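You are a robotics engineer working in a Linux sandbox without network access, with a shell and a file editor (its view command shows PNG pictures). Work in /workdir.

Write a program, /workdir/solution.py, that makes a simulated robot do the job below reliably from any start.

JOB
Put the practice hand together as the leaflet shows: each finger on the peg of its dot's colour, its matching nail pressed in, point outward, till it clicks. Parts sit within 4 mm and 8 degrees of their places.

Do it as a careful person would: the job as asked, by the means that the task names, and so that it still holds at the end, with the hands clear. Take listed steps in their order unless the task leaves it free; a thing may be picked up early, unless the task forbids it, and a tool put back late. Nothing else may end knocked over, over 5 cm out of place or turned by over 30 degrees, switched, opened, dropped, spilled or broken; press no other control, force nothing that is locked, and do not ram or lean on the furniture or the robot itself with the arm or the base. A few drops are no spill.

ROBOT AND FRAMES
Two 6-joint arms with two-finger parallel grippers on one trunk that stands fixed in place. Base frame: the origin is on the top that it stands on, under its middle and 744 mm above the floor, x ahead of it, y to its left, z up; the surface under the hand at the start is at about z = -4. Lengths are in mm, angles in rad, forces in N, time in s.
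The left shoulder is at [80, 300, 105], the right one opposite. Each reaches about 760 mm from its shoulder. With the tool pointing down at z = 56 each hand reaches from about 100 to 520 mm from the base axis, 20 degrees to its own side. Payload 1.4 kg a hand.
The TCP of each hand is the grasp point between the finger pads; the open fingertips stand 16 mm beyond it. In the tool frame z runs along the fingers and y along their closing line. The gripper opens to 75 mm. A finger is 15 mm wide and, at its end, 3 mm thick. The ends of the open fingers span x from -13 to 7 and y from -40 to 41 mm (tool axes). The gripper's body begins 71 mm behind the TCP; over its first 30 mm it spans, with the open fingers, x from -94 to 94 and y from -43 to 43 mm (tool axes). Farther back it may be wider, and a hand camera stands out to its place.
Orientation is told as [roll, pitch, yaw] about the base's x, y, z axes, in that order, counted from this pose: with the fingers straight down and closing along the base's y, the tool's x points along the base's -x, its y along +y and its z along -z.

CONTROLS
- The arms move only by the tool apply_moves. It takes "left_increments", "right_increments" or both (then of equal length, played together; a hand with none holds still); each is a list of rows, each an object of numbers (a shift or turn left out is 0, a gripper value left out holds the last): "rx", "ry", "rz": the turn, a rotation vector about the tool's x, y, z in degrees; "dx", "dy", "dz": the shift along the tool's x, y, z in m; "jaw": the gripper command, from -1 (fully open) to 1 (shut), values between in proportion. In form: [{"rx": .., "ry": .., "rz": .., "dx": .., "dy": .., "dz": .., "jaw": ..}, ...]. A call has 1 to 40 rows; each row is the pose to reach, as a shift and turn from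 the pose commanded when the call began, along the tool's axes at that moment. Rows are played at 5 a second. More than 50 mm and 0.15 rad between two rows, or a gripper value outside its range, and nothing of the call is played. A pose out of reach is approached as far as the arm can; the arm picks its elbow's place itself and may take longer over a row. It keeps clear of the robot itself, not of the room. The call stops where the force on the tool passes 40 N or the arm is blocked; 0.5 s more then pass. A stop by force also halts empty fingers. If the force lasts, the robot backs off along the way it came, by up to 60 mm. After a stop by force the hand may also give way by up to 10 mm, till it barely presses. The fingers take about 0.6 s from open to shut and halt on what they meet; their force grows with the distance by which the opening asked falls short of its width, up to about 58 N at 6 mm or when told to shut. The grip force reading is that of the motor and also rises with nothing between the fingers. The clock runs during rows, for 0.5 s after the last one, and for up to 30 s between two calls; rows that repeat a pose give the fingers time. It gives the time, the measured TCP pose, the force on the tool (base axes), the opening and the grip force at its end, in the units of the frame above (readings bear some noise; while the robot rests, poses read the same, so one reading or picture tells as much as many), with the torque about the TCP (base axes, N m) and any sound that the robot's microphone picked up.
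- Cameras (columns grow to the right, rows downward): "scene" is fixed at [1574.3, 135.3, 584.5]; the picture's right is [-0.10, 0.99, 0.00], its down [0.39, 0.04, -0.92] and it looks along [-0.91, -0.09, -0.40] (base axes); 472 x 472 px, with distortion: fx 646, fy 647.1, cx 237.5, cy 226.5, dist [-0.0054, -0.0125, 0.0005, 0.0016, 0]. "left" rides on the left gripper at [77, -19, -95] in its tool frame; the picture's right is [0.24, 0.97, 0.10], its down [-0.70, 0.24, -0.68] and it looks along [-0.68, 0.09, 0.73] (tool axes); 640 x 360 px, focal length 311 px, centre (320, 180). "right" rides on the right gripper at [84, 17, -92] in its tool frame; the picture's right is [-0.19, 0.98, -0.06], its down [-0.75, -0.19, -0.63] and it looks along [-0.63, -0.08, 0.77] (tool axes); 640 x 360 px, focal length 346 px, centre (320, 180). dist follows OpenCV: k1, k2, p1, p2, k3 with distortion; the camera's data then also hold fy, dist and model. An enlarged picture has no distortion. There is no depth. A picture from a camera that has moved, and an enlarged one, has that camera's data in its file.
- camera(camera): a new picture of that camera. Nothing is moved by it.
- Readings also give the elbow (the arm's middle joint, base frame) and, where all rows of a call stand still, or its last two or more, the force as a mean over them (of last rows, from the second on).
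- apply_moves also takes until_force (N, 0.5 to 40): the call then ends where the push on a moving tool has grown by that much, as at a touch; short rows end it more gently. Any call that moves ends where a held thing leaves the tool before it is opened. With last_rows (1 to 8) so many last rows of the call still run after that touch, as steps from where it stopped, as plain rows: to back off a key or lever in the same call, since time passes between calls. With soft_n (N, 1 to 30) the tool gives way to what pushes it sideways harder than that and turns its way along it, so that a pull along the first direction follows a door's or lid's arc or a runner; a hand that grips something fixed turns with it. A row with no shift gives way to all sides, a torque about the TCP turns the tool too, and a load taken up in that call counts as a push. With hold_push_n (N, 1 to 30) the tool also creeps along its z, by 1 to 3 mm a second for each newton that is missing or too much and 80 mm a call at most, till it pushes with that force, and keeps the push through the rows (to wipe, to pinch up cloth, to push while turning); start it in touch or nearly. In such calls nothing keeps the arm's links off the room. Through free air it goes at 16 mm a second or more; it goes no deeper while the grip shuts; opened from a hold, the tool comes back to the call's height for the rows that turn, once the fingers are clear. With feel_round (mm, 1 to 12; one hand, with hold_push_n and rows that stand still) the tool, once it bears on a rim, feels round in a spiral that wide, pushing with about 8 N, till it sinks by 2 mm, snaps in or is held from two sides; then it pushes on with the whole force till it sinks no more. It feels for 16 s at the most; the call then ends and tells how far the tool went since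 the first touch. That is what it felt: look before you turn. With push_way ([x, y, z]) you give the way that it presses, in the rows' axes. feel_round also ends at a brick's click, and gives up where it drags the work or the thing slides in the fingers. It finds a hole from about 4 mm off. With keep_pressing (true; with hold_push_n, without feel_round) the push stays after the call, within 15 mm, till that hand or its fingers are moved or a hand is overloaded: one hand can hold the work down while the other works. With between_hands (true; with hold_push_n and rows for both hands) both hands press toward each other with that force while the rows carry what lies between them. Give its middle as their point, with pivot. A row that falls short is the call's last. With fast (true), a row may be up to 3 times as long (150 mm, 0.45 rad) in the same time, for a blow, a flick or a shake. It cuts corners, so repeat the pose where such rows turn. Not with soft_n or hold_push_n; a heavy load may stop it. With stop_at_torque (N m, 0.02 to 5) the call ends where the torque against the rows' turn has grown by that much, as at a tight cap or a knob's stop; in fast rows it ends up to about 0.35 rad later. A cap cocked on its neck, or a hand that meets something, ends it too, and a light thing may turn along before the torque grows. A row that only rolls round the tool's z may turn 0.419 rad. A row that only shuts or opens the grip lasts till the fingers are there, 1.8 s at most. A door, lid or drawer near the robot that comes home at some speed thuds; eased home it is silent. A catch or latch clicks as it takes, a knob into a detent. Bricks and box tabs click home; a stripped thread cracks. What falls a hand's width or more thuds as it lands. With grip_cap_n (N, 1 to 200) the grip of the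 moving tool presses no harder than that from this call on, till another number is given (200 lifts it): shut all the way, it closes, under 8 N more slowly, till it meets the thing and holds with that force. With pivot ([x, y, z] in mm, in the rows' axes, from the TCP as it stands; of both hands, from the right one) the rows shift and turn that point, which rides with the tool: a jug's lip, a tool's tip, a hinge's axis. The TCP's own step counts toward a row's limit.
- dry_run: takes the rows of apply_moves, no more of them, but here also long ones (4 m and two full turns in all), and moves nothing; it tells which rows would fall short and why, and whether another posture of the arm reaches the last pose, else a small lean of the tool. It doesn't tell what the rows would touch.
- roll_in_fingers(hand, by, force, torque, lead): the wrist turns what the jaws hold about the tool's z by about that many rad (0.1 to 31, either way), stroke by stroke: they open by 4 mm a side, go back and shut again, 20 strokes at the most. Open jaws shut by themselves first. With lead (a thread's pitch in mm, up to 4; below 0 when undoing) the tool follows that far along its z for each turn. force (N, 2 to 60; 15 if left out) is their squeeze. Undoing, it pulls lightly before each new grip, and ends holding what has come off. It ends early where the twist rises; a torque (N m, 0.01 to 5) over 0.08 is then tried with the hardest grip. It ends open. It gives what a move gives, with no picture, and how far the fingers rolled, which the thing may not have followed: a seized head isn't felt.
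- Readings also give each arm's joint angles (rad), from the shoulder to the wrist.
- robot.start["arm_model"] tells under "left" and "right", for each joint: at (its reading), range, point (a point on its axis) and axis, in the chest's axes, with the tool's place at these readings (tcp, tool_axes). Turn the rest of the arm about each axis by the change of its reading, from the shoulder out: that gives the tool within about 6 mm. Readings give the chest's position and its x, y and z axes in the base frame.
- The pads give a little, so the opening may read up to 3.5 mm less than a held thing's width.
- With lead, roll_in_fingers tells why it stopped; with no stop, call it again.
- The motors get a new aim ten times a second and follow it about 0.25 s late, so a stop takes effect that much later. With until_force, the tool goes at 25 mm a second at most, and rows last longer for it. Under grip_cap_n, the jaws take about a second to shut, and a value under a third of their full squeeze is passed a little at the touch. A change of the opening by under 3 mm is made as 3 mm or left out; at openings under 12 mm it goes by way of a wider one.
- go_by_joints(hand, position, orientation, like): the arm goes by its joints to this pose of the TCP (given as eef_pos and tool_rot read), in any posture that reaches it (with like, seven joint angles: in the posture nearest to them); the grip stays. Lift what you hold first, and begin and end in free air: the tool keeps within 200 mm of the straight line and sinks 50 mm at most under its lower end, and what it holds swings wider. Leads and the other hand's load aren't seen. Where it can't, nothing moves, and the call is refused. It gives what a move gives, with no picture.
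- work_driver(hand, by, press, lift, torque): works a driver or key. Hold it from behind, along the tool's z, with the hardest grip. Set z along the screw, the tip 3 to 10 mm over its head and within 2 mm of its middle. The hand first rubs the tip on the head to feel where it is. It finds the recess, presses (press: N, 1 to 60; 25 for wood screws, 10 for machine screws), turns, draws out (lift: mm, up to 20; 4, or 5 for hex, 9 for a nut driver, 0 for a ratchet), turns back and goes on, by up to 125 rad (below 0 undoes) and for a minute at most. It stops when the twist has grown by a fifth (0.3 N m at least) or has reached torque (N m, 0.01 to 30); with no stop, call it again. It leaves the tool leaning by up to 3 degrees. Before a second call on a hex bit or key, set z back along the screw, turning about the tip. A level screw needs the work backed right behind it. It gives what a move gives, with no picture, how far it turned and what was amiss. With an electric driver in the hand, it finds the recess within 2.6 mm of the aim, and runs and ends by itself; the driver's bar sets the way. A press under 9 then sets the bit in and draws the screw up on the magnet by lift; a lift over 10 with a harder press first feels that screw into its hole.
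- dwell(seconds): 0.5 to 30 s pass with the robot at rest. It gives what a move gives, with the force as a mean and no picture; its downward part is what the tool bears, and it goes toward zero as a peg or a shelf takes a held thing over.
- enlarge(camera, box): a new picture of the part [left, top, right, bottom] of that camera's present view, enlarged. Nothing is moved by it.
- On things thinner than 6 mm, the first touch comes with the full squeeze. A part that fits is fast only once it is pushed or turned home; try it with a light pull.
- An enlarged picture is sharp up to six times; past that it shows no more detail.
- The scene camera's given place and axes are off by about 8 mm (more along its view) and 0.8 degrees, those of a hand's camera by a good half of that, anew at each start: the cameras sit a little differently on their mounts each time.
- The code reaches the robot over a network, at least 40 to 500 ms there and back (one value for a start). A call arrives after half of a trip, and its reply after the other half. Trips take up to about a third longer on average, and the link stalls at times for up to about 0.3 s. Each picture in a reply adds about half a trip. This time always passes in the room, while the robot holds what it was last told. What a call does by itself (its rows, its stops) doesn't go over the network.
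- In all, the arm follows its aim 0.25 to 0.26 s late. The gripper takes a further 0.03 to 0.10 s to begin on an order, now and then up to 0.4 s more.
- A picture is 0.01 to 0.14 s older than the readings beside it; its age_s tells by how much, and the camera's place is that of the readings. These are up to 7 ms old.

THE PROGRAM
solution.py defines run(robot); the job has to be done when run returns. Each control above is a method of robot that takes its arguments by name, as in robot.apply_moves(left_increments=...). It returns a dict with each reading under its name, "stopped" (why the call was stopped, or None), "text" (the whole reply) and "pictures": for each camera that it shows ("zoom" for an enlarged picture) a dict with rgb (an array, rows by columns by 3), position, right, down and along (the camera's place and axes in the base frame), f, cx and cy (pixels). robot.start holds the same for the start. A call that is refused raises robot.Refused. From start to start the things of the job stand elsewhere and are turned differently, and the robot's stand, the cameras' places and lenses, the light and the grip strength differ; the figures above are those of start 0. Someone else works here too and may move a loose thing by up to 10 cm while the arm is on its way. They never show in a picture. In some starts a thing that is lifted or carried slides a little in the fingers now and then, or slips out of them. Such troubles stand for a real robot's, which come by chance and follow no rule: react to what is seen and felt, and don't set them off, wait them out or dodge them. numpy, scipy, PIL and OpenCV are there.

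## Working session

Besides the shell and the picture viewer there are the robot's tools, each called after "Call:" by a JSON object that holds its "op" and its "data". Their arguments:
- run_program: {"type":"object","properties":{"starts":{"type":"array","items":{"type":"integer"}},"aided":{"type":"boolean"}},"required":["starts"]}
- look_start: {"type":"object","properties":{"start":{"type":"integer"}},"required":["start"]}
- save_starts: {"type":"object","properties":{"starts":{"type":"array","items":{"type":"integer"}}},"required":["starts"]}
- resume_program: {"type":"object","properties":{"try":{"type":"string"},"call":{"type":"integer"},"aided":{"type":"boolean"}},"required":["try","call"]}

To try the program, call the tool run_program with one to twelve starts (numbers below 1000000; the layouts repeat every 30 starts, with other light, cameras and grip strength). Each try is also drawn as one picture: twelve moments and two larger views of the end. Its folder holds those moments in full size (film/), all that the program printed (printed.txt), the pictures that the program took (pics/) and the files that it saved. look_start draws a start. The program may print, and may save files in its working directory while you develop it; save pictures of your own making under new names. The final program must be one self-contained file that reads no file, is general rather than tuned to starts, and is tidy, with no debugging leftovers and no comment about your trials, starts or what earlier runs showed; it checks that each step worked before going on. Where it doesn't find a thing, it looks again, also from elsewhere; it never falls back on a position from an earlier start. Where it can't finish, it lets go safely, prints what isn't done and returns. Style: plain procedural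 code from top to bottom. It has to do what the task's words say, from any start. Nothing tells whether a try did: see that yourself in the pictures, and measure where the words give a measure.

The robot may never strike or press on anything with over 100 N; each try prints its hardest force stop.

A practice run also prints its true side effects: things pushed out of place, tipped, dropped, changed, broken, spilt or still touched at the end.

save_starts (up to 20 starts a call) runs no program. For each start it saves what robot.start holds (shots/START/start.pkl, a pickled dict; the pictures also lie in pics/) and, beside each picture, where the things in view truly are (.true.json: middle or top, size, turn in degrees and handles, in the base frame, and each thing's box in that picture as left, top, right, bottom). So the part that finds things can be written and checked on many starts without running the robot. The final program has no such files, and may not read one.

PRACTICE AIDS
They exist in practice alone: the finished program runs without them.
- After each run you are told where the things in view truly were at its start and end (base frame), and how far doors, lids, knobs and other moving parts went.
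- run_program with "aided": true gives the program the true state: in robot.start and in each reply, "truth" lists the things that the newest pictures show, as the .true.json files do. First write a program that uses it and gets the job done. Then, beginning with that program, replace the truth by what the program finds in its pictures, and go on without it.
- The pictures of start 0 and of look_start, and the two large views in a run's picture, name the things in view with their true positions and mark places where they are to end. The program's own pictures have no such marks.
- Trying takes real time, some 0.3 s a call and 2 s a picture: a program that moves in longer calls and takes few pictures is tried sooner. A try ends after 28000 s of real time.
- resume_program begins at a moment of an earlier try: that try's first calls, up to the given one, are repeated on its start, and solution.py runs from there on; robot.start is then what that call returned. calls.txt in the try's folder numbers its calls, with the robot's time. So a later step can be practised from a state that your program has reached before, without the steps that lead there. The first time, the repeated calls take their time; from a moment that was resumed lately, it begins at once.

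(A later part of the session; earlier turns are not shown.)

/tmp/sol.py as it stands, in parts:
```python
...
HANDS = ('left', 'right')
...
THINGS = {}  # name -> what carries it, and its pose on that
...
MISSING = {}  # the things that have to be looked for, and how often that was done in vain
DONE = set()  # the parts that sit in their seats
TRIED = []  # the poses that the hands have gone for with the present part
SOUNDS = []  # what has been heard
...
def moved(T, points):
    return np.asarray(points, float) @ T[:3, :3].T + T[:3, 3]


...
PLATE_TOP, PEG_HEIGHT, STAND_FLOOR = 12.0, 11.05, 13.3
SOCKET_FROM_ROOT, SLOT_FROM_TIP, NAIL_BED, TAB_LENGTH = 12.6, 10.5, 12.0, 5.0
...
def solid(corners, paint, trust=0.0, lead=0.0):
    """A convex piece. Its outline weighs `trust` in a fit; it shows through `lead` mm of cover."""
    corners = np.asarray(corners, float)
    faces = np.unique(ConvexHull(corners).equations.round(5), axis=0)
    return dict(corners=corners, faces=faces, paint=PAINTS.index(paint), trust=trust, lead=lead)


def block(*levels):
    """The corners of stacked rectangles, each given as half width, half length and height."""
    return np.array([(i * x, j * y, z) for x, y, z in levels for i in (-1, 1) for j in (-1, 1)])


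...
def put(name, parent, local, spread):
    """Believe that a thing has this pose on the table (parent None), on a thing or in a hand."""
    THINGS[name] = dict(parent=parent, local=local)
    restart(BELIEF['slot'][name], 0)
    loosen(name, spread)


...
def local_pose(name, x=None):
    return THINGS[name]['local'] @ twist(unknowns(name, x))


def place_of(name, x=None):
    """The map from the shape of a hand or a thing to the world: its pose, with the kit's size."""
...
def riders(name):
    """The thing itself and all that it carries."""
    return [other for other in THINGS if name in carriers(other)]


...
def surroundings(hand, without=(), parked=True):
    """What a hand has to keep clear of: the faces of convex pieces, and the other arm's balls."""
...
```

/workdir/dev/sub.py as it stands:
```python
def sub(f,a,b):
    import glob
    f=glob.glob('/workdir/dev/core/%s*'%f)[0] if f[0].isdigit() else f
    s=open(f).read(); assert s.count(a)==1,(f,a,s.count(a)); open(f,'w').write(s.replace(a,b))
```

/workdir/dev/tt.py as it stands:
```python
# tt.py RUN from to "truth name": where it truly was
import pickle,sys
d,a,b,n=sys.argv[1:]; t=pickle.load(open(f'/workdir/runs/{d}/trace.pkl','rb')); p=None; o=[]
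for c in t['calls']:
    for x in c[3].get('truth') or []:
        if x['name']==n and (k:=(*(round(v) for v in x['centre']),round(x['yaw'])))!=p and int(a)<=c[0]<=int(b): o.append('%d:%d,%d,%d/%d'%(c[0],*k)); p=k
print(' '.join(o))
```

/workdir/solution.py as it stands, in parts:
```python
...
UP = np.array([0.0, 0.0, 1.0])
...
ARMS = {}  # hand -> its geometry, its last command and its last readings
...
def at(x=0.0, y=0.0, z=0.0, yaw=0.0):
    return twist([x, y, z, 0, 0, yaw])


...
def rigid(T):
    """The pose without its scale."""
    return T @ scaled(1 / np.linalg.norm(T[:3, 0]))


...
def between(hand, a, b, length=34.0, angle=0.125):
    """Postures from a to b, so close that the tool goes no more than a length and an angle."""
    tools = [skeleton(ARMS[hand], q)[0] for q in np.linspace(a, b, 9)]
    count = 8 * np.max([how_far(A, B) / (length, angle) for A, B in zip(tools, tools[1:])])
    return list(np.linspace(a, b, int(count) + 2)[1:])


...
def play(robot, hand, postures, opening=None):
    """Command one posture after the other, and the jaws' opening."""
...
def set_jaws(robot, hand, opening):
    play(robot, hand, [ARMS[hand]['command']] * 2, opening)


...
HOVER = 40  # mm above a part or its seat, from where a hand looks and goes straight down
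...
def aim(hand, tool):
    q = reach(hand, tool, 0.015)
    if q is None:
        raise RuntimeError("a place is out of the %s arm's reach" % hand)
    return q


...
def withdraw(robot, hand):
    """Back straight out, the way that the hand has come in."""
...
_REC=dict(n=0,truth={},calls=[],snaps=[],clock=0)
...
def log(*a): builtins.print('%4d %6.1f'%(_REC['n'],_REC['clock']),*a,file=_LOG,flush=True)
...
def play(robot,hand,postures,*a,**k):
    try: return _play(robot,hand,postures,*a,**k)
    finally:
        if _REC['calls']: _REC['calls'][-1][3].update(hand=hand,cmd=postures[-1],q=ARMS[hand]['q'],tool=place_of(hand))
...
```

```bash
cd /workdir/dev && python3 - <<'EOF'
from sub import sub
sub('10', "TRIED = []  # the poses", "STANDS = []  # the poses of the holder's stands that have been emptied\nTRIED = []  # the poses")
sub('30', "for record in (THINGS, DONE, TRIED, SOUNDS):", "for record in (THINGS, DONE, STANDS, TRIED, SOUNDS):")
sub('80', """    del MISSING[name]
    put(name, hand, np.linalg.solve""", """    del MISSING[name]
    if THINGS[name]['parent'] == 'holder' and (local_pose(name)[2, 2:] > (0.95, STAND_FLOOR - 3)).all():
        STANDS.append(local_pose(name))
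    put(name, hand, np.linalg.solve""")
sub('50', """    faces = [solid(corners, 'black')['faces'] for corners in fixed]
""", """    fixed += [moved(place_of('holder') @ T, block((4.2, 6.7, -8.2), (4.2, 6.7, TAB_LENGTH))) for T in STANDS]
    faces = [solid(corners, 'black')['faces'] for corners in fixed]
""")
sub('60', """    without = riders(name) + ['holder'] * (THINGS[name]['parent'] == 'holder')
    rooms, best, least = {hand: surroundings(hand, without) for hand in HANDS}, None, np.inf
""", """    rooms, best, least = {hand: room_around(name, hand) for hand in HANDS}, None, np.inf
""")
sub('60', '''def best_pick(name):
''', '''def room_around(name, hand):
    """What a hand has to keep clear of when it goes for a loose part."""
    return surroundings(hand, riders(name) + ['holder'] * (THINGS[name]['parent'] == 'holder'))


def best_pick(name):
''')
sub('60', "room, spare, force, leans, rolls = surroundings(hand, [name]), 6, 0, (0, 0.3), range(-6, 6)", "room, spare, force, leans, rolls = room_around(name, hand), 6, 0, (0, 0.3), range(-6, 6)")
EOF
cat t_mid.py; echo ------; cat t_rec.py; echo -----; cat t_dev.py; echo ----; cat mkres.py; ls /workdir; ls -d /workdir/runs/04* 2>/dev/null | tail -30
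```

```text
def _run(robot):
    begin_belief()
    ARMS.update(pickle.loads(pickle.load(open('/workdir/dev/arms231.pkl','rb')))[0] if 0 else pickle.loads(__import__('base64').b64decode(_ARMS)))
    note(robot.start)
    for a in ARMS.values(): a.update(command=a['q'],halted=True,way_out=None,lag=LAG,sightings=0)
    for hand,a in ARMS.items():
        p=robot.camera(camera=hand)['pictures'][hand]
        axes = Rotation.from_matrix(np.c_[p['right'], p['down'], p['along']]).as_matrix()
        a.update(mount=np.linalg.inv(read_tool(robot.start, hand)) @ pose(axes, p['position']),lens=lens_of(p))
        take_command(robot,hand)
        for w in (75,18):
            set_jaws(robot,hand,w); measure(take_view(robot, hand), [hand])
    BELIEF['floor']=0; ARMS['right']['way_out']=110*UP
    for hand,dist in (('right',520),('left',520),('right',340),('left',340),('left',260),('right',260)):
        attempt(robot,look_around,hand,(350,0,0),dist,NAMES[:3])
    for name in PARTS:
        put(name,*seat_of(name),[.7,.7,1,.02,.03,.03]); del MISSING[name]
    DONE.update(PARTS[:-1]); SOUNDS.extend(['snap']*4)
    for _ in range(3):
        if not assemble(robot) or finish(robot): break
    persist(robot, stand_back)
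_ARMS=b'gASV9QcAAAAAAAB9lCiMBGxlZnSUfZQojARmb290lIwWbnVtcHkuX2NvcmUubXVsdGlhcnJheZSMDF9yZWNvbnN0cnVjdJSTlIwFbnVtcHmUjAduZGFycmF5lJOUSwCFlEMBYpSHlFKUKEsBSwOFlGgHjAVkdHlwZZSTlIwCZjiUiYiHlFKUKEsDjAE8lE5OTkr/////Sv////9LAHSUYolDGAAAAAAAAE5AAAAAAADAckAAAAAAAEBaQJR0lGKMA291dJRoBIwGc2NhbGFylJOUaBCMAmY4lImIh5RSlChLA2gUTk5OSv////9K/////0sAdJRiQwhc7cuIQQA0QJSGlFKUjAdsZW5ndGhzlGgGaAlLAIWUaAuHlFKUKEsBSwOFlGgTiUMYe1rFS7eAcECxiCwbnoZvQHnEVmOhe1JAlHSUYowFd3Jpc3SUaAZoCUsAhZRoC4eUUpQoSwFLA4WUaBOJQxhgX4eQCv9FwADwWuQLErA/FnnOeLvKZMCUdJRijAVyYW5nZZRoBmgJSwCFlGgLh5RSlChLAUsGSwKGlGgTiUNgZmZmZmZmAsBmZmZmZmYCQI/C9Shcj+K/AAAAAAAAAECamZmZmZnJP66YoY+rgwZA0Bpd61+79L9dAavdomr8P2ZmZmZmZva/ZmZmZmZm9j8xD0W3BXoAwB33ARKmeQBAlHSUYowFbW91bnSUaAZoCUsAhZRoC4eUUpQoSwFLBEsEhpRoE4lDgKcfWZZup8E/Je60Lj4b57+afHX+krHlvywT3PJ3S1NAfhh4W2Wv7z8JUF8CCOu9PwdQIScZtLM/cAsenvW5NcCngi6EKTiYP4d2mWPk0eW/6YQTmxVl5z8aOebQL6FXwAAAAAAAAAAAAAAAAAAAAAAAAAAAAAAAAAAAAAAAAPA/lHSUYowEbGVuc5R9lCiMAWaUR0B2CzMzMzMzjAZtaWRkbGWUaAZoCUsAhZRoC4eUUpQoSwFLAoWUaBOJQxAAAAAAAPhzQAAAAAAAcGZAlHSUYowEc2l6ZZRoBmgJSwCFlGgLh5RSlChLAUsChZRoEIwCaTiUiYiHlFKUKEsDaBROTk5K/////0r/////SwB0lGKJQxCAAgAAAAAAAGgBAAAAAAAAlHSUYnWMBHJlc3SUaAZoCUsAhZRoC4eUUpQoSwFLBoWUaBOJQzCamZmZmZnJPwAAAAAAANC/ZmZmZmZm7j/NzMzMzMz4PwAAAAAAAAAAAAAAAAAAAACUdJRijAdjb21tYW5klGhWjANsYWeUaAZoCUsAhZRoC4eUUpQoSwFLBoWUaBOJQzAAAAAAAAAAAPyp8dJNYnA/exSuR+F6dD+6SQwCK4d2vwAAAAAAAAAAAAAAAAAAAACUdJRijAd3YXlfb3V0lE6MBmhhbHRlZJSJjAlzaWdodGluZ3OUSxuMAXGUaAZoCUsAhZRoC4eUUpQoSwFLBoWUaBOJQzB+pctX2i7LP++nxtwHdc6/2LAlabcY7j9sD/GFadX4P1wmoxn+7ZK/tqP3T6qndb+UdJRijAdvcGVuaW5nlEdAUsZmZmZmZnWMBXJpZ2h0lH2UKGgDaAZoCUsAhZRoC4eUUpQoSwFLA4WUaBOJQxgAAAAAAABOQAAAAAAAwHLAAAAAAABAWkCUdJRiaBhoGmgdQwhc7cuIQQA0QJSGlFKUaCJoBmgJSwCFlGgLh5RSlChLAUsDhZRoE4lDGCbs3NOjgHBAIMcAp/iHb0A3E0kIPIBSQJR0lGJoKWgGaAlLAIWUaAuHlFKUKEsBSwOFlGgTiUMYqEX5buT5RcAAAIibQyWjv2UErU14x2TAlHSUYmgwaAZoCUsAhZRoC4eUUpQoSwFLBksChpRoE4lDYGZmZmZmZgLAZmZmZmZmAkCPwvUoXI/ivwAAAAAAAABAmpmZmZmZyT/AkUSfe4QGQFogJKPIu/S/0/vjJTpq/D9mZmZmZmb2v2ZmZmZmZvY/327u9+t5AMBvl1jRv3kAQJR0lGJoN2gGaAlLAIWUaAuHlFKUKEsBSwRLBIaUaBOJQ4CvDt2GUuHMvwMKJ6sljOe/nHrWbhpu5L+0zDnCYVlUQM6uPtowFu8/4GTsuH4OzL9mk40apja3v8AW7mRhlDFAYS4mmz6+sr/f5LGpboDkv01DCJ08deg/5jJ1xltLV8AAAAAAAAAAAAAAAAAAAAAAAAAAAAAAAAAAAAAAAADwP5R0lGJoPn2UKGhAR0B0pmZmZmZmaEFoBmgJSwCFlGgLh5RSlChLAUsChZRoE4lDEAAAAAAA+HNAAAAAAABwZkCUdJRiaEhoBmgJSwCFlGgLh5RSlChLAUsChZRoT4lDEIACAAAAAAAAaAEAAAAAAACUdJRidWhTaAZoCUsAhZRoC4eU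UpQoSwFLBoWUaBOJQzCamZmZmZnJvwAAAAAAANC/ZmZmZmZm7j/NzMzMzMz4PwAAAAAAAAAAAAAAAAAAAACUdJRiaFpoBmgJSwCFlGgLh5RSlChLAUsGhZRoE4lDMPIicpjm4vE/g9tLCzI10z9qV6hmMzP2P7iaAEze7vU/L3xrJCGY4b9YCE4DsJz6P5R0lGJoW2heaGJOaGOJaGRLL2hlaAZoCUsAhZRoC4eUUpQoSwFLBoWUaBOJQzBS2JqQb8vxPzzEzliK49M/RwlvQMor9j9FaeYSHuj1P0rY/0HUUOG/hDnSazSc+j+UdJRiaGxHQFKszMzMzM11dS4='
------
import pickle, time, traceback
_REC=dict(n=0,truth={},calls=[],snaps=[],clock=0)
_LOG=open('log.txt','w')
np.set_printoptions(precision=2,suppress=True,linewidth=220)
import builtins
def log(*a): builtins.print('%4d %6.1f'%(_REC['n'],_REC['clock']),*a,file=_LOG,flush=True)
class _Rec:
    def __init__(s,r):
        s.r=r; s.start=r.start; s.Refused=r.Refused
        for t in r.start.get('truth',[]): _REC['truth'][t['name']]=dict(t,n=0)
    def __getattr__(s,k):
        def call(**kw):
            if _REC['n']>_REC.get('limit',1700): raise KeyError('dev limit')
            _REC['n']+=1; r=getattr(s.r,k)(**kw); _REC['clock']=r.get('clock',_REC['clock'])
            for t in r.get('truth') or []: _REC['truth'][t['name']]=dict(t,n=_REC['n'])
            for c,p in r.get('pictures',{}).items(): p['file']='%03d_%s.png'%(_REC['n'],c)
            _REC['calls'].append((_REC['n'],k,kw,{a:b for a,b in r.items() if a!='pictures'}))
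            extra=[l for l in r['text'].split('\n') if k in('apply_moves','dwell','go_by_joints') and l.strip() and not l.startswith(('left','right','clock','chest','head','stops so'))]
            if extra or r['stopped']: log('TEXT',extra,r['stopped'])
            return r
        return call
_develop,_sharpen,_measure,_find,_fit,_play=develop,sharpen,measure,find,fit,play
def develop(p): return dict(_develop(p),file=p.get('file'))
def _strip(ps): return [{k:v for k,v in p.items() if k!='rgb'} for p in ps]
def sharpen(v): v['tiles']=_strip(v['pictures']); return _sharpen(v)
def _snap(kind,v,args):
    _REC['snaps'].append(dict(n=_REC['n'],kind=kind,args=args,truth=dict(_REC['truth']),state=pickle.dumps((ARMS,THINGS,BELIEF,MISSING,DONE)),
        view=dict(hand=v['hand'],pictures=v.get('tiles') or _strip(v['pictures']),big='tiles' in v)))
def d6(T): return untwist(T)*[1,1,1,57.3,57.3,57.3]
def fit(*a,**k):
    r=_fit(*a,**k); _REC['sh']={**_REC.get('sh',{}),**r[2]}; return r
def _sh(): return ' '.join('%s:%d'%(n[:2]+n.split()[-1][0],100*s) for n,s in _REC['sh'].items())
def measure(v,names,*a,**k):
    _snap('measure',v,(list(names),a,k)); _REC['sh']={}; n=list(names)[0]; C=camera_pose(v); P=local_pose(n) if n in THINGS else None
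    r=_measure(v,names,*a,**k)
    if 'tiles' not in v or _REC['sh']: log('  measure',v['hand'][0],_sh(),'' if n in r else 'NOT '+n,'cam',d6(np.linalg.inv(C)@camera_pose(v))[:3].round(1),'' if P is None else d6(np.linalg.inv(P)@local_pose(n)).round(1))
    return r
def find(v,name,*a,**k):
    _snap('find',v,name); _REC['sh']={}; r=_find(v,name,*a,**k)
    if r or _REC['sh']: log('  find',v['hand'][0],name,r,_sh(),(THINGS[name]['parent'],d6(rigid(place_of(name))).round()) if r else '')
    return r
def play(robot,hand,postures,*a,**k):
    try: return _play(robot,hand,postures,*a,**k)
    finally:
        if _REC['calls']: _REC['calls'][-1][3].update(hand=hand,cmd=postures[-1],q=ARMS[hand]['q'],tool=place_of(hand))
def _save():
    pickle.dump({k:_REC[k] for k in('calls','snaps')},open('trace.pkl','wb'))
-----
_close_in,_press,_run,_print,_choose=close_in,press,run,print,choose
def print(*a): log('PRINT',*a)
def err(hand,goal,h=0):
    T=place_of(hand); return (moved(T,(0,0,14))-moved(goal,(0,0,14))-h).round(1),d6(np.linalg.inv(goal)@T)[3:].round(1)
def close_in(robot,hand,goal,heights,*w):
    n=_REC['n']; a=ARMS[hand]; h=heights[-1]
    try: _close_in(robot,hand,goal,heights,*w)
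    finally: log('  lower %.1f'%h,'+%d'%(_REC['n']-n-len(heights)),*err(hand,goal,h*unit(a['way_out'])),'lag',((a['command']-a['q'])*1000).round())
def press(robot,hand,goal,place,force):
    z=_press(robot,hand,goal,place,force); r=_REC['calls'][-1][3]; n=held_by(hand)
    log('  press',force,'%.1f'%z[2],*err(hand,goal),'F',r.get(hand+'_wrist_force'),r[hand+'_grip_width'],r.get('heard') or '','rel',d6(np.linalg.inv(seat_pose(n))@rigid(place_of(n))).round(1) if n else ''); return z
def _g(g): return '%s p%d r%d k%d %s'%(moved(g,(0,0,JAW_TIP)).round(1),np.degrees(np.arcsin(np.clip(g[1,2],-1,1))),np.degrees(np.arctan2(g[0,2],-g[2,2])),np.degrees(g[1,1]),'rt'[int(g[1,0]<0)])
def choose(v,name,*a):
    if held_by(v['hand'])!=name: return _choose(v,name,*a)
    _snap('choose',v,name); r=_choose(v,name,*a); log('  choose',name,r,_g(grip_on(name))); return r
def _wrap(k,show):
    f=globals()[k]
    def g(robot,*a):
        _REC['snaps'].append(dict(n=_REC['n'],kind='plan',args=(k,)+a,state=pickle.dumps((ARMS,THINGS,BELIEF,MISSING,DONE))))
        log('STEP',k,*show(*a)); return f(robot,*a)
    globals()[k]=g
_wrap('pick',lambda n,h,g:(n,h,_g(g),THINGS[n]['parent']))
_wrap('insert',lambda n,h:(n,h,_g(grip_on(n))))
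_wrap('push_home',lambda n,h,g:(n,h,seat_error(n)))
_wrap('set_down',lambda n,h,s:(n,h,_g(grip_on(n)),d6(s).round()))
_wrap('hand_over',lambda n,h,c,s:(n,h,_g(grip_on(n)),'->',_g(c),s[:3,3].round()))
_wrap('look_for',lambda n:(n,MISSING[n]))
_wrap('draw_near',lambda n:(n,))
def _sk(): return np.round([moved(np.linalg.inv(seat_pose(c+' finger')),centre_of(c+' nail'))[0] for c in COLOURS],1)
_wrap('inspect',lambda:(_sk(),))
_wrap('straighten',lambda c:(c,'finger',_sk()))
_wrap('stand_back',lambda:(_sk() if len(DONE)==10 else '',))
_leave_in_seat=leave_in_seat
def leave_in_seat(robot,hand,name):
    _leave_in_seat(robot,hand,name); log('SEATED' if name in DONE else 'stands',name,d6(np.linalg.inv(seat_of(name)[1])@local_pose(name)).round(1),clicks())
def run(robot):
    t=time.time()
    try: _run(_Rec(robot))
    except Exception: log('CRASH',traceback.format_exc()); _print('CRASH')
    log('END %.0f s'%(time.time()-t)); _print(len(DONE),'done',_REC['n'],'calls %.0f s'%(time.time()-t)); _save()
----
# mkres.py RUN n : solution.py that goes on from the plan snapshot at call n (use resume_program RUN n)
import sys,pickle,base64,mk
d,n=sys.argv[1],int(sys.argv[2]); t=pickle.load(open(f'/workdir/runs/{d}/trace.pkl','rb'))
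sn=[s for s in t['snaps'] if s['n']==n and s['kind']=='plan'][-1]
tail='''
def _run(robot):
    for D,v in zip((ARMS,THINGS,BELIEF,MISSING,DONE),pickle.loads(__import__('base64').b64decode(%r))): D.clear(); D.update(v)
    SOUNDS.extend(['snap']*sum(p.endswith('nail') for p in DONE))
    for _ in range(3):
        if not assemble(robot) or finish(robot): break
    persist(robot, stand_back)
'''%base64.b64encode(sn['state'])
open('/workdir/solution.py','w').write(mk.source(['t_rec.py','t_dev.py']+sys.argv[3:4])+tail+'SEED=%s\n'%(sys.argv[4:5] or [0])[0])
__pycache__
dev
pics
runs
shots
solution.py
start0
/workdir/runs/040_start220
/workdir/runs/040_start221
/workdir/runs/040_start222
/workdir/runs/040_start223
/workdir/runs/040_start224
/workdir/runs/040_start225
/workdir/runs/040_start226
/workdir/runs/040_start227
/workdir/runs/040_start228
/workdir/runs/040_start229
/workdir/runs/040_start230
/workdir/runs/040_start231
/workdir/runs/041_start224
/workdir/runs/042_start224
/workdir/runs/043_start310
/workdir/runs/043_start311
/workdir/runs/043_start312
/workdir/runs/043_start313
/workdir/runs/043_start314
/workdir/runs/043_start315
/workdir/runs/043_start316
/workdir/runs/043_start317
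/workdir/runs/043_start318
/workdir/runs/043_start319
/workdir/runs/043_start320
/workdir/runs/043_start321
/workdir/runs/044_start321
/workdir/runs/045_start321
```

```bash
cd /workdir && ls dev/t_*.py && for r in 220 221 222 223 225; do grep -m1 "STEP pick teal nail" runs/040_start$r/log.txt; done; cat dev/sum.sh; cat dev/L.sh; cat dev/tp.sh; cat dev/t_drop.py 2>/dev/null
```

```text
dev/t_dev.py
dev/t_drag.py
dev/t_drop.py
dev/t_ins.py
dev/t_mid.py
dev/t_rake.py
dev/t_rec.py
dev/t_survey.py
dev/t_tilt.py
dev/t_top.py
dev/t_wall.py
 385  454.0 STEP pick teal nail right [ 0.  -2.5  7. ] p8 r0 k0 t holder
 439  513.4 STEP pick teal nail right [ 0.  -2.5  6. ] p0 r0 k0 t holder
 419  474.2 STEP pick teal nail right [ 0.  -2.6  6.8] p-8 r0 k0 t holder
 370  435.2 STEP pick teal nail right [ 0.  -2.6  6.4] p0 r0 k0 t holder
 388  389.8 STEP pick teal nail right [ 0.  -2.3  5.6] p0 r0 k0 t holder
for d in "$@"; do echo "== $d $(grep STEP runs/$d/log.txt | awk '{k=substr($5,1,1) substr($6,1,1); s=($4=="pick")?toupper(substr($7,1,1)):($4=="hand_over")?"h":($4=="look_for")?"?":($4=="push_home")?"v":($4=="set_down")?"_":($4=="draw_near")?"d":($4=="insert")?"i":($4=="straighten")?"s":"I"; if(k!=p && $4!="look_for"){printf " %s:",k;p=k}; printf "%s",s}')"; grep -E "PRINT|TEXT|CRASH${X:+|NOT}" runs/$d/log.txt | grep -v -E "heard: snap'|is together" | sed -E "s/ +/ /g; s, cam .*,," | cut -c1-${W:-130} | head -${N:-12}; done
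L () 
{ 
    awk -v a=$2 -v b=$3 '$1>=a && $1<=b' runs/$1/log.txt | sed -E 's/ +/ /g; s/\[ /[/g; s/-0\. /0 /g; s/ 0\. / 0 /g' | cut -d' ' -f2,4- | cut -c1-${4:-150}
}
S () 
{ 
    awk -v a=$2 -v b=$3 '$1>=a && $1<=b' runs/$1/log.txt | grep -E "STEP|PRINT|choose|press|True|lower 0.0|NOT .* nail" | sed -E "s/ +/ /g; s/ (lag|F|cam) \[.*//; s/array//; s/^ ?([0-9]+) [0-9.]+/\1/" | cut -c1-130
}
export OMP_NUM_THREADS=1; (python3 dev/smoke.py ${A:-$(seq 0 14)} > /tmp/a.txt 2>&1 & sleep 1; python3 dev/smoke.py ${B:-$(seq 15 29)} > /tmp/b.txt 2>&1; wait); cat /tmp/a.txt /tmp/b.txt
def _run(robot):
    wake(robot); survey(robot); rng=np.random.default_rng(int(abs(place_of('board')[0,3])))
    for name in PARTS[5:]:
        if name in MISSING: find_again(robot,name)
    for k,name in enumerate(PARTS[5:]+PARTS[:5]):
        try:
            rooms={h:surroundings(h,[name,'holder']) for h in HANDS}; here=rigid(place_of(name))
            opts=sorted(((grip_cost(name,g)+trouble(h,here@g,rooms[h],hand_balls(h,width_of(name)+8),2.5),h,g) for h in HANDS for g in grips(name) if grip_cost(name,g)<1),key=lambda o:o[0])
            if opts[0][0]==np.inf: continue
            _,hand,grip=opts[0]; pick(robot,hand,name,grip)
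            for spot in free_spots(name,[hand]):
                if k in(3,4,8,9): spot=rigid(place_of('board'))@at(*rng.uniform((-60,-70),(60,10)),20,rng.uniform(-3,3))
                T=at(z=45)@spot@twist(np.r_[0,0,0,rng.normal(0,.25,2),0])@grip
                q=reach(hand,T); q2=reach(hand,at(*rng.normal(0,30,2),25)@T)
                if q is not None and q2 is not None and min(clearance(hand,x,rooms[hand],present_balls(hand)) for x in(q,q2))>12: break
            travel(robot,hand,q2); play(robot,hand,between(hand,ARMS[hand]['command'],q)+[q]*2,45)
            put(name,None,at(*spot[:2,3]),[60,60,.2,.002,.002,.3])
            for far in (260,330):
                travel(robot,hand,vantage(hand,spot[:3,3],far)); v=overview(robot,hand); measure(v,['board','holder']); log('DROPPED',name,spot[:2,3].round())
            tn={'teal':'practice middle finger','blue':'practice ring finger','yellow':'practice index finger','purple':'practice little finger','red':'practice thumb'}[name.split()[0]] if 'finger' in name else name.replace(' ',' false ')
            t=_REC['truth'].get(tn); log('TRUTH',t and {a:t[a] for a in t if a not in('box','handles')})
            if t: put(name,None,at(*t['centre'][:2]),[1]*6)
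        except RuntimeError as e: print(e); recover(robot)
    for h in HANDS: travel(robot,h,ARMS[h]['rest'])
```

```bash
cd /workdir/dev && cat > t_stand.py <<'EOF'
_pick0=pick; _dropped=set(); _REC['limit']=4000
def pick(robot,name,hand,grip):
    _pick0(robot,name,hand,grip)
    if name.endswith('nail') and name not in _dropped:
        _dropped.add(name); rng=np.random.default_rng(SEED+len(_dropped))
        H=rigid(place_of('holder')); inward=H[:3,0]*-np.sign(STANDS[-1][0,3]); a=rng.uniform(-1.6,1.6)
        off=at(yaw=a)[:3,:3]@inward*rng.uniform(13,24)
        q=aim(hand,at(*off[:2],-25)@place_of(hand))
        play(robot,hand,between(hand,ARMS[hand]['command'],q,10)+[q]); set_jaws(robot,hand,35); ARMS[hand]['way_out']=HOVER*UP
        withdraw(robot,hand); set_jaws(robot,hand,0); log('PRINT DROPPED',name,off.round())
        raise RuntimeError('dropped')
EOF
python3 mkres.py 040_start220 385 t_stand.py 0 && python3 -m py_compile ../solution.py
```

```text
(no output)
```

Call:
{"op": "resume_program", "data": {"try": "040_start220", "call": 385, "aided": true}}

```text
start 220: the program ran to its end; ended at 1589 s after 815 calls; force stops 0; side effects: none; picture: runs/046_start220/film.png
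truly, at the start (base frame, mm): practice hand board middle [409.0, -70.0, 22.0], turned 138.0 degrees; practice thumb middle [117.0, 38.0, 6.0], turned 17.0 degrees; practice index finger middle [251.0, -229.0, 6.0], turned -106.0 degrees; practice middle finger middle [290.0, 78.0, 6.0], turned 171.0 degrees; practice ring finger middle [230.0, 179.0, 6.0], turned -176.0 degrees; practice little finger middle [352.0, 122.0, 6.0], turned 43.0 degrees; red false nail middle [560.0, -232.0, 14.0], turned -71.0 degrees; yellow false nail middle [630.0, -209.0, 14.0], turned -71.0 degrees; teal false nail middle [490.0, -256.0, 14.0], turned -71.0 degrees; blue false nail middle [610.0, -266.0, 14.0], turned -71.0 degrees; purple false nail middle [540.0, -290.0, 14.0], turned -71.0 degrees; nail holder middle [572.0, -254.0, 5.0], turned -71.0 degrees; leaflet middle [587.0, 97.0, 120.0], turned -44.0 degrees
truly, at the end (base frame, mm): practice hand board middle [409.0, -70.0, 22.0], turned 138.0 degrees; practice thumb middle [347.0, -48.0, 18.0], turned -169.0 degrees; practice index finger middle [408.0, -22.0, 18.0], turned 157.0 degrees; practice middle finger middle [440.0, -34.0, 18.0], turned 143.0 degrees; practice ring finger middle [461.0, -62.0, 18.0], turned 126.0 degrees; practice little finger middle [469.0, -95.0, 18.0], turned 113.0 degrees; red false nail middle [560.0, -234.0, 14.0], turned -72.0 degrees; yellow false nail middle [630.0, -210.0, 14.0], turned -71.0 degrees; teal false nail middle [467.0, 2.0, 20.0], turned 144.0 degrees; blue false nail middle [396.0, -286.0, 0.0], turned -66.0 degrees; purple false nail middle [541.0, -291.0, 14.0], turned -72.0 degrees; nail holder middle [572.0, -255.0, 5.0], turned -71.0 degrees
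6 done 815 calls 1256 s
```

```bash
cd /workdir && N=60 W=110 bash dev/sum.sh 046_start220
```

```text
== 046_start220  tn:R?R_Ri bn:R?R_?Lhh_Riv??d???????R?R?R?R?L_?Lhh_?R_?R_?R_?Rh :I bn:_ :I
 25 487.9 PRINT DROPPED teal nail [ 8. -22. -0.]
 25 487.9 PRINT dropped
 137 627.3 PRINT DROPPED blue nail [ 7. 15. 0.]
 137 627.3 PRINT dropped
 180 682.7 PRINT the blue nail is not where it was
 319 882.6 PRINT the blue nail is not home yet
 343 916.0 PRINT the jaws have missed the blue nail
 373 959.6 PRINT no hand can reach the blue nail
 462 1101.4 PRINT the blue nail is not where it was
 493 1141.8 PRINT something is in the way of the right hand
 510 1166.5 PRINT the blue nail is not where it was
 536 1205.4 PRINT the jaws have missed the blue nail
 584 1272.4 PRINT the blue nail is not where it was
 643 1358.5 PRINT the blue nail has slid in the jaws
 654 1373.8 PRINT the blue nail is not where it was
 694 1421.6 PRINT the blue nail is not where it was
 723 1459.2 PRINT the blue nail does not show in the jaws
 732 1472.1 PRINT the blue nail is not where it was
 762 1509.1 PRINT the blue nail does not show in the jaws
 772 1527.5 PRINT the blue nail is not where it was
 804 1565.7 PRINT the blue nail does not show in the jaws
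 814 1584.0 PRINT the blue nail is not where it was
```

```bash
cd /workdir && . dev/L.sh; S 046_start220 137 815 | cut -c1-140
```

```text
137 PRINT DROPPED blue nail [ 7. 15. 0.]
137 PRINT dropped
137 STEP look_for blue nail 0
149 find r blue nail True bln:85 ('holder', ([ 602., -226., 14., 48., 173., 0.]))
149 STEP pick blue nail right [-0. -5.2 4.8] p44 r180 k0 t holder
165 lower 0.0 +4 [0.8 1.6 0.8] [ 0.1 -0.1 -0.3]
169 measure r bln:52 NOT blue nail
169 choose blue nail True [ 0. -3.3 4.5] p44 r-176 k1 t
169 STEP set_down blue nail right [ 0. -3.3 4.5] p44 r-176 k1 t [ 236. -6. 11. -109. -57. -29.]
172 measure r bln:45 NOT blue nail
172 choose blue nail True [ 0. -2.7 4. ] p48 r-175 k1 t
176 press 1 -0.9 [-1.2 -0.7 -0.9] [ 0.2 -0.1 -0.1]
180 measure r bln:11 NOT blue nail
180 PRINT the blue nail is not where it was
180 STEP look_for blue nail 0
193 find r blue nail True bln:46 (None, ([235., 1., 9., 158., 86., -0.]))
193 STEP pick blue nail left [ 0. -2.6 8. ] p-8 r180 k0 t None
207 lower 0.0 +0 [-0.3 0.2 0.4] [-0.2 -0.1 0. ]
211 STEP hand_over blue nail left [-0.2 -3.3 8. ] p-8 r179 k0 t -> [ 0. -12.3 7. ] p90 r0 k0 r [228. 67. 110.]
232 lower 0.0 +3 [-0.2 0.8 -0.7] [-0. -0.1 -0.1]
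237 STEP hand_over blue nail right [ -0.4 -10.9 7.3] p89 r179 k0 r -> [ 0. -2.6 7.2] p-16 r0 k0 t [426. 2. 140.]
260 lower 0.0 +4 [ 0.2 0. -1.1] [ 0.1 0. -0.1]
265 STEP set_down blue nail left [-0.4 -3.5 6.4] p-14 r0 k0 t [223. 1. 1. 7. 18. 138.]
274 press 1 1.8 [0.2 0. 1.8] [-0.1 -0.2 -0.1]
278 STEP pick blue nail right [ 0. -2.6 7.4] p-16 r0 k0 r None
291 lower 0.0 +0 [ 0.6 0.2 -0.3] [-0.1 -0.1 0.2]
295 STEP insert blue nail right [-0. -3.3 6.5] p-16 r0 k0 r
308 press 0 3.9 [0.4 1.5 3.9] [-0. -0.5 -0. ]
309 press 4 3.0 [0.2 0.5 3. ] [-0.1 -0.4 -0. ]
310 press 11 1.6 [-0.3 0.7 1.6] [-0. -0.2 -0. ]
311 press 18 -0.4 [-0.9 -0.1 -0.4] [-0.3 0. -0. ]
312 press 24 -3.2 [-2.6 0.1 -3.3] [-0.3 0.7 -0. ]
314 press 2 2.9 [0.7 0.5 2.9] [-0.2 -0.4 -0. ]
319 PRINT the blue nail is not home yet
319 STEP push_home blue nail left [0.32 1.47 4.13 0. 0.02 0.01]
342 lower 0.0 +6 [ 0.1 -0.3 0.3] [-0.1 0.1 0.1]
343 PRINT the jaws have missed the blue nail
344 STEP look_for blue nail 0
358 STEP look_for blue nail 1
373 find l holder True hoh:69 (None, ([ 566., -256., -0., 0., -0., 108.]))
373 find l blue nail True bln:48 ('board', ([492., -52., 13., -54., 26., 118.]))
373 STEP draw_near blue nail
373 PRINT no hand can reach the blue nail
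373 STEP look_for blue nail 0
386 find r holder True hoh:100 (None, ([ 568., -258., -0., 0., -0., 109.]))
386 STEP look_for blue nail 1
398 STEP look_for blue nail 2
410 STEP look_for blue nail 3
422 measure l ten:45 NOT teal nail
422 STEP look_for blue nail 4
434 find r holder True hoh:99 (None, ([ 566., -257., 0., -0., 0., 109.]))
434 STEP look_for blue nail 5
445 STEP look_for blue nail 6
457 measure l ten:67 NOT teal nail
457 measure l yen:50 NOT yellow nail
457 find l blue nail True bln:9 ('board', ([515., -72., 22., 164., -72., -10.]))
457 STEP pick blue nail right [-0. -1.9 5.9] p-24 r180 k0 r board
462 measure r bln:0 NOT blue nail
462 PRINT the blue nail is not where it was
463 STEP look_for blue nail 0
475 measure r yen:10 NOT yellow nail
475 find r yellow nail True yen:94 ('holder', ([ 631., -211., 14., -0., 0., -72.]))
475 measure r pun:0 NOT purple nail
475 find r blue nail True bln:51 ('board', ([485., -43., 21., 33., -20., 125.]))
475 STEP pick blue nail right [ 0. -1.4 10.2] p-24 r0 k0 r board
493 lower 0.0 +6 [-0.4 -0.6 -2.3] [-0.1 0.3 0.2]
493 PRINT something is in the way of the right hand
494 STEP look_for blue nail 0
506 find r holder True hoh:86 (None, ([ 566., -261., -0., -0., 0., 108.]))
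506 measure r ren:56 NOT red nail
506 find r blue nail True bln:30 ('board', ([498., -49., 13., -64., 23., 118.]))
506 STEP pick blue nail right [-3.1 -0.8 8.6] p-27 r70 k-16 r board
510 measure r bln:50 NOT blue nail
510 PRINT the blue nail is not where it was
511 STEP look_for blue nail 0
523 find r blue nail True bln:22 ('board', ([485., -42., 21., 32., -23., 125.]))
523 STEP pick blue nail right [ 0. -1.3 10.4] p-24 r0 k0 r board
535 lower 0.0 +0 [ 0.1 -0.4 -0.2] [-0. 0.4 0.1]
536 PRINT the jaws have missed the blue nail
537 STEP look_for blue nail 0
549 find r holder True hoh:57 (None, ([ 567., -259., -0., 0., 0., 110.]))
549 measure r ten:20 NOT teal nail
549 find r blue nail True bln:46 ('board', ([494., -15., 13., -36., 25., 115.]))
549 STEP pick blue nail left [ 2.4 -3.2 3.5] p-8 r30 k0 t board
568 lower 0.0 +5 [ 0.3 -0.8 1.2] [-0.1 0.1 0. ]
572 measure l bln:7 NOT blue nail
572 choose blue nail True [-1.1 -6.6 6. ] p-1 r89 k0 t
572 STEP set_down blue nail left [-1.1 -6.6 6. ] p-1 r89 k0 t [ 316. 64. 8. 52. 17. -104.]
580 press 1 -1.8 [ 1. 0.9 -1.8] [-0.1 -0. -0.3]
584 measure l bln:39 NOT blue nail
584 PRINT the blue nail is not where it was
584 STEP look_for blue nail 0
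597 find l blue nail True bln:14 (None, ([316., 64., 7., 88., 50., -94.]))
597 STEP pick blue nail left [ 3.3 -3. 7.5] p-8 r90 k0 t None
609 lower 0.0 +0 [ 0.7 -0.6 -0.4] [-0.2 -0.3 -0. ]
613 choose blue nail True [ 2.8 -2.7 6.1] p-7 r97 k0 t
613 STEP hand_over blue nail left [ 2.8 -2.7 6.1] p-7 r97 k0 t -> [ 0. -12.3 7. ] p90 r0 k0 r [ 532. -146. 134.]
631 lower 0.0 +1 [ 0.3 -0.4 0. ] [ 0. -0.3 -0.1]
637 STEP hand_over blue nail right [ 0.3 -12.2 8.2] p89 r160 k0 r -> [ 0. -2.6 7. ] p-8 r0 k0 t [ 536. -119. 134.]
643 measure r bln:60 NOT blue nail
643 choose blue nail True [ 0.5 -9.1 7.7] p73 r79 k3 r
643 PRINT the blue nail has slid in the jaws
643 STEP set_down blue nail right [ 0.5 -9.1 7.7] p73 r79 k3 r [ 370. -269. 6. -13. 73. -54.]
650 press 1 1.6 [0.4 0. 1.6] [0.1 0. 0.1]
654 measure r bln:28 NOT blue nail
654 PRINT the blue nail is not where it was
654 STEP look_for blue nail 0
666 find r blue nail True bln:39 (None, ([ 367., -272., 1., 13., 40., -33.]))
666 STEP pick blue nail right [ 1.6 -3. 4.9] p-8 r30 k0 t None
679 lower 0.0 +0 [ 0.6 -0.3 -0. ] [ 0.1 -0.1 -0.2]
683 measure r bln:36 NOT blue nail
683 choose blue nail True [13. 5.4 5.5] p6 r90 k-2 t
683 STEP set_down blue nail right [13. 5.4 5.5] p6 r90 k-2 t [ 419. -274. 14. -12. 89. 2.]
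690 press 1 -0.4 [-1.8 0. -0.4] [-0.1 -0.1 -0.1]
694 measure r bln:34 NOT blue nail
694 PRINT the blue nail is not where it was
694 STEP look_for blue nail 0
707 find r blue nail True bln:31 (None, ([ 414., -271., 1., -3., 39., 11.]))
707 STEP pick blue nail right [ 0.4 -2.7 6.6] p-9 r24 k15 r None
719 lower 0.0 +0 [-0.5 0.5 -0. ] [ 0. 0.3 -0.1]
723 measure r bln:21 NOT blue nail
723 choose blue nail False [-0.5 -2. 6. ] p-9 r24 k16 r
723 PRINT the blue nail does not show in the jaws
723 STEP set_down blue nail right [-0.5 -2. 6. ] p-9 r24 k16 r [ 397. -284. 3. 15. -1. -5.]
728 press 1 -3.4 [-3.5 -0. -3.5] [0.8 0.2 0.2]
732 measure r bln:33 NOT blue nail
732 PRINT the blue nail is not where it was
732 STEP look_for blue nail 0
744 find r blue nail True bln:46 (None, ([ 390., -283., 1., -1., 37., 5.]))
744 STEP pick blue nail right [ 0.7 -2.8 5.7] p-8 r20 k0 t None
757 lower 0.0 +0 [ 0.4 -0.7 -0.1] [ 0.1 -0. 0.1]
758 press 2 -0.3 [ 0.4 -0.2 -0.3] [ 0.1 -0.1 0.1]
762 measure r bln:36 NOT blue nail
762 choose blue nail False [ 2.5 -1.9 5.7] p-7 r20 k0 t
762 PRINT the blue nail does not show in the jaws
762 STEP set_down blue nail right [ 2.5 -1.9 5.7] p-7 r20 k0 t [ 356. -278. 1. 3. 21. 161.]
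768 press 1 -1.7 [ 1. -0.8 -1.7] [ 0. -0. 0.]
772 measure r bln:39 NOT blue nail
772 PRINT the blue nail is not where it was
772 STEP look_for blue nail 0
784 find r blue nail True bln:13 (None, ([ 360., -276., 7., -112., 21., 119.]))
784 STEP pick blue nail right [ 3.3 -3. 7.5] p-8 r90 k0 t None
796 lower 0.0 +0 [0.1 1.1 0.2] [ 0.2 0.1 -0.1]
800 choose blue nail True [ 2.8 -3.7 5.4] p-8 r102 k0 t
800 STEP hand_over blue nail right [ 2.8 -3.7 5.4] p-8 r102 k0 t -> [ 0. -12.3 7. ] p90 r0 k0 r [ 495. -131. 141.]
804 measure r bln:38 NOT blue nail
804 choose blue nail False [ 2.8 -3.7 5.4] p-8 r102 k0 t
804 PRINT the blue nail does not show in the jaws
804 STEP stand_back 
804 STEP set_down blue nail right [ 2.8 -3.7 5.4] p-8 r102 k0 t [ 393. -280. 11. 44. 52. -45.]
810 press 1 -2.6 [-0.5 -0. -2.7] [-0.2 0.4 0. ]
814 measure r bln:65 NOT blue nail
814 PRINT the blue nail is not where it was
814 STEP stand_back 
```

```bash
cd /workdir && . dev/L.sh; L 046_start220 295 345 170; python3 dev/tt.py 046_start220 295 380 "blue false nail"; python3 dev/tt.py 046_start220 295 380 "practice ring finger"; ls runs/046_start220/pics | head -3; python3 dev/sheet.py 046_start220 295 345 4 420
```

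```text
295 measure r bln:97 cam [0. 0 -0.] [-0.4 0.2 0 0 -0.3 0.2]
295 STEP insert blue nail right [0 -3.3 6.5] p-16 r0 k0 r
298 measure r bln:91 cam [0. 0 -0.] [-0.1 0.1 0 0.1 0.4 -0.5]
300 measure r bln:93 tef:100 puf:99 blf:97 bob:100 ten:97 cam [0.1 0 0 ] [0 0 0. 0.1 0.1 -0.1]
302 lower 15.1 +0 [0.5 0.1 -0.6] [0.1 0.3 -0.1] lag [-1. -13. 19. -13. 4. -3.]
304 measure r bln:76 tef:100 puf:99 blf:93 bob:100 yef:98 ten:94 cam [-0.1 -0.3 0.1] [0. 0.1 0 0.1 0 -0.1]
307 lower 6.1 +0 [-0.4 0.1 1.2] [-0.1 -0.1 0.1] lag [0. 0 -4. -2. -1. -1.]
308 press 0 3.9 [0.4 1.5 3.9] [0 -0.5 0 ] F [2.5, 1.3, 2.0] 13.7 rel [0.9 -1.4 3.9 -0.5 0 0 ]
309 press 4 3.0 [0.2 0.5 3. ] [-0.1 -0.4 0 ] F [-0.1, 0.0, 2.9] 13.7 rel [0.3 -0.5 3. -0.4 -0.1 0 ]
310 press 11 1.6 [-0.3 0.7 1.6] [0 -0.2 0 ] F [3.1, 2.0, 11.8] 13.7 rel [0.7 -0.2 1.6 -0.2 0 0 ]
311 press 18 -0.4 [-0.9 -0.1 -0.4] [-0.3 0 0 ] F [-5.0, -2.2, 14.7] 13.7 rel [0.5 0.8 -0.4 0 -0.3 0.1]
312 press 24 -3.2 [-2.6 0.1 -3.3] [-0.3 0.7 0 ] F [0.8, 0.0, 22.2] 13.7 rel [1.7 2.1 -3.2 0.7 -0.3 0.1]
314 press 2 2.9 [0.7 0.5 2.9] [-0.2 -0.4 0 ] F [0.9, 0.5, 3.6] 13.7 rel [0 -0.9 2.9 -0.4 -0.2 0.1]
319 measure r bln:96 tef:100 puf:98 blf:94 bob:99 ten:94 cam [0 0 0.1] [-0.3 -1.4 4. 0 0.9 0.4]
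319 PRINT the blue nail is not home yet
319 STEP push_home blue nail left [0.32 1.47 4.13 0 0.02 0.01]
325 measure l bln:98 tef:100 puf:96 ref:92 blf:100 bob:57 yef:86 ten:98 cam [0 -0.1 0.2] [-0.1 0.1 0.1 0 0.7 -0.1]
328 measure l bln:100 cam [0. -0.1 0.1] [0 0 0 -0.1 0.3 0 ]
331 lower 18.0 +0 [-0.3 -0.7 -0.8] [0 0 0.2] lag [0. -14. 20. -13. -1. 4.]
333 measure l bln:98 cam [0.2 -0.1 0 ] [0. 0 0. -0.1 0.2 0 ]
342 lower 0.0 +6 [0.1 -0.3 0.3] [-0.1 0.1 0.1] lag [1. -5. -3. -1. -4. -1.]
343 PRINT the jaws have missed the blue nail
344 STEP look_for blue nail 0
295:232,5,32/140 296:493,-37,62/129 301:492,-36,34/130 302:493,-36,34/130 305:492,-36,29/130 306:492,-36,28/129 307:493,-35,28/129 308:494,-35,25/129 309:494,-35,24/129 343:496,-39,24/129
295:460,-62,18/129 310:461,-62,18/129 313:461,-61,18/129 343:461,-62,18/127
1003_left.json
1003_left.png
1004_zoom.json
9 (236, 420, 3)
```

View /workdir/pics/m.png

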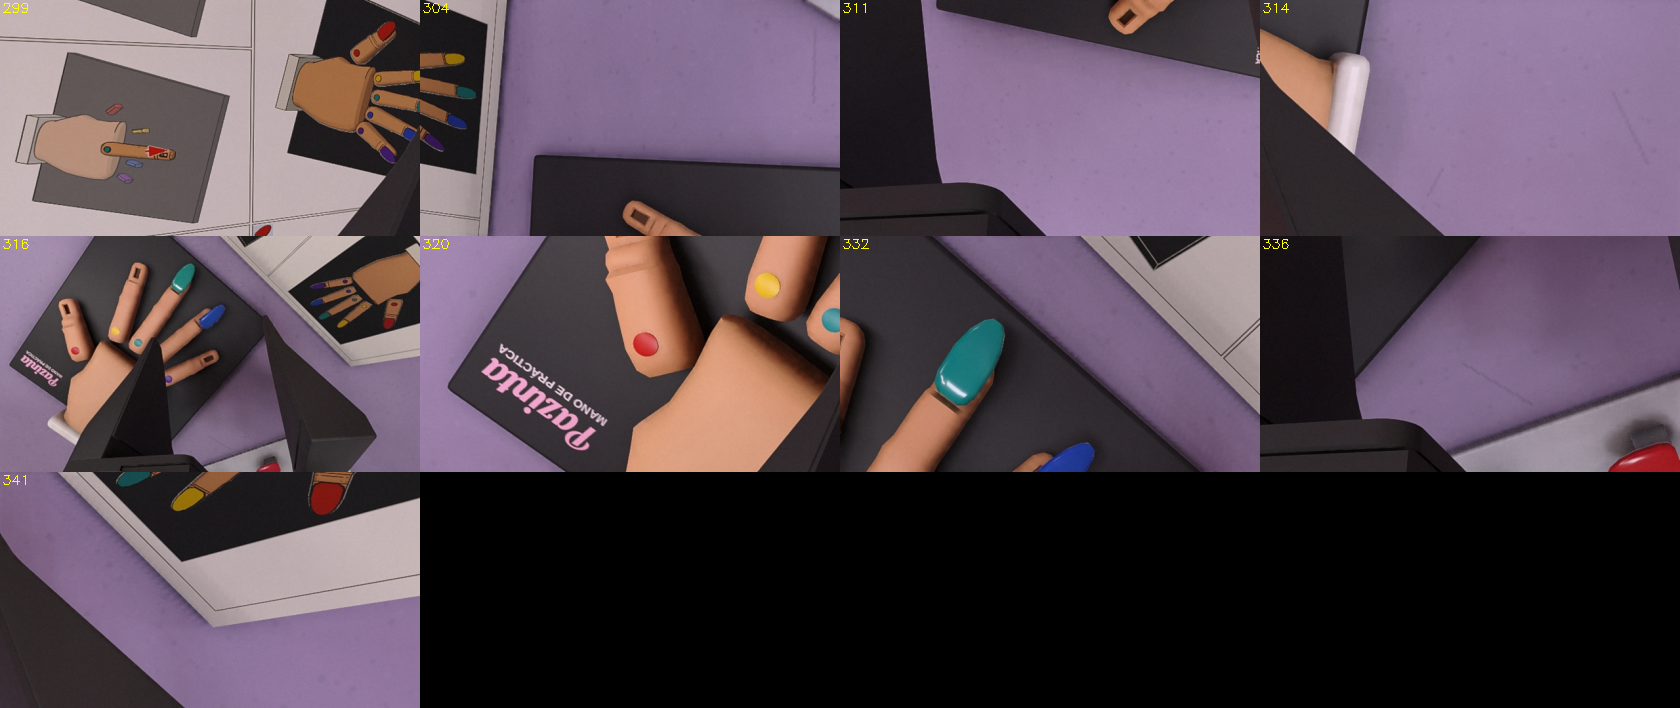

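```bash
cd /workdir && cat dev/sheet.py; cat dev/tt.py; ls runs/046_start220/pics | grep png | sort -n | awk -F_ '$1>=675 && $1<=765' | tr '\n' ' '; grep -n "" runs/046_start220/calls.txt | sed -n '1,3p;680,690p' | cut -c1-150
```

```text
# sheet.py RUN from to [cols] [cell width]: the close views (one zoom after a camera call) of an unlogged run
import sys,glob,cv2,numpy as np,os
d,a,b=sys.argv[1],int(sys.argv[2]),int(sys.argv[3]); cols=int((sys.argv[4:5] or [8])[0]); w=int((sys.argv[5:6] or [160])[0])
C={int(l.split()[0]):l.split()[3] for l in open(f'/workdir/runs/{d}/calls.txt')}
ims=[]
for n in range(a,b+1):
    if C.get(n)=='enlarge' and C.get(n-1)=='camera' and C.get(n+1)!='enlarge':
        im=cv2.imread(f'/workdir/runs/{d}/pics/%03d_zoom.png'%n) if os.path.exists(f'/workdir/runs/{d}/pics/%03d_zoom.png'%n) and 0 else None
        ims.append(n)
fs=sorted((f for f in glob.glob(f'/workdir/runs/{d}/pics/*.png') if '/000_' not in f),key=lambda f:int(f.split('/')[-1].split('_')[0]))
F=dict(zip([n for n in sorted(C) if C[n] in('camera','enlarge')],fs)); out=[]
for n in ims:
    im=cv2.imread(F[n]); im=cv2.resize(im,(w,w*im.shape[0]//im.shape[1]),interpolation=cv2.INTER_AREA); im=cv2.resize(im,(w,out[0].shape[0])) if out else im
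    cv2.putText(im,str(n),(2,12),0,.45,(0,255,255),1); out.append(im)
while len(out)%cols: out.append(out[0]*0)
cv2.imwrite('/workdir/pics/m.png',np.vstack([np.hstack(out[i:i+cols]) for i in range(0,len(out),cols)])); print(len(ims),out[0].shape)
# tt.py RUN from to "truth name": where it truly was
import pickle,sys
d,a,b,n=sys.argv[1:]; t=pickle.load(open(f'/workdir/runs/{d}/trace.pkl','rb')); p=None; o=[]
for c in t['calls']:
    for x in c[3].get('truth') or []:
        if x['name']==n and (k:=(*(round(v) for v in x['centre']),round(x['yaw'])))!=p and int(a)<=c[0]<=int(b): o.append('%d:%d,%d,%d/%d'%(c[0],*k)); p=k
print(' '.join(o))
677_right.png 678_zoom.png 682_left.png 683_zoom.png 687_left.png 688_zoom.png 699_left.png 700_zoom.png 705_left.png 706_zoom.png 713_left.png 714_zoom.png 718_right.png 719_zoom.png 723_right.png 724_zoom.png 730_right.png 731_zoom.png 733_right.png 734_zoom.png 735_right.png 736_zoom.png 740_right.png 741_zoom.png 755_right.png 756_zoom.png 761_left.png 762_zoom.png 764_left.png 765_zoom.png 1:1 0.8 s go_by_joints
2:2 1.8 s go_by_joints
3:3 2.1 s camera
680:680 849.5 s enlarge
681:681 852.7 s apply_moves
682:682 852.9 s camera
683:683 853.3 s enlarge
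684:684 853.8 s camera
685:685 854.2 s enlarge
686:686 856.2 s apply_moves
687:687 857.1 s apply_moves
688:688 857.4 s camera
689:689 857.8 s enlarge
690:690 859.4 s apply_moves
```

```bash
cd /workdir && python3 dev/sheet.py 046_start220 680 730 4 420
```

```text
8 (236, 420, 3)
```

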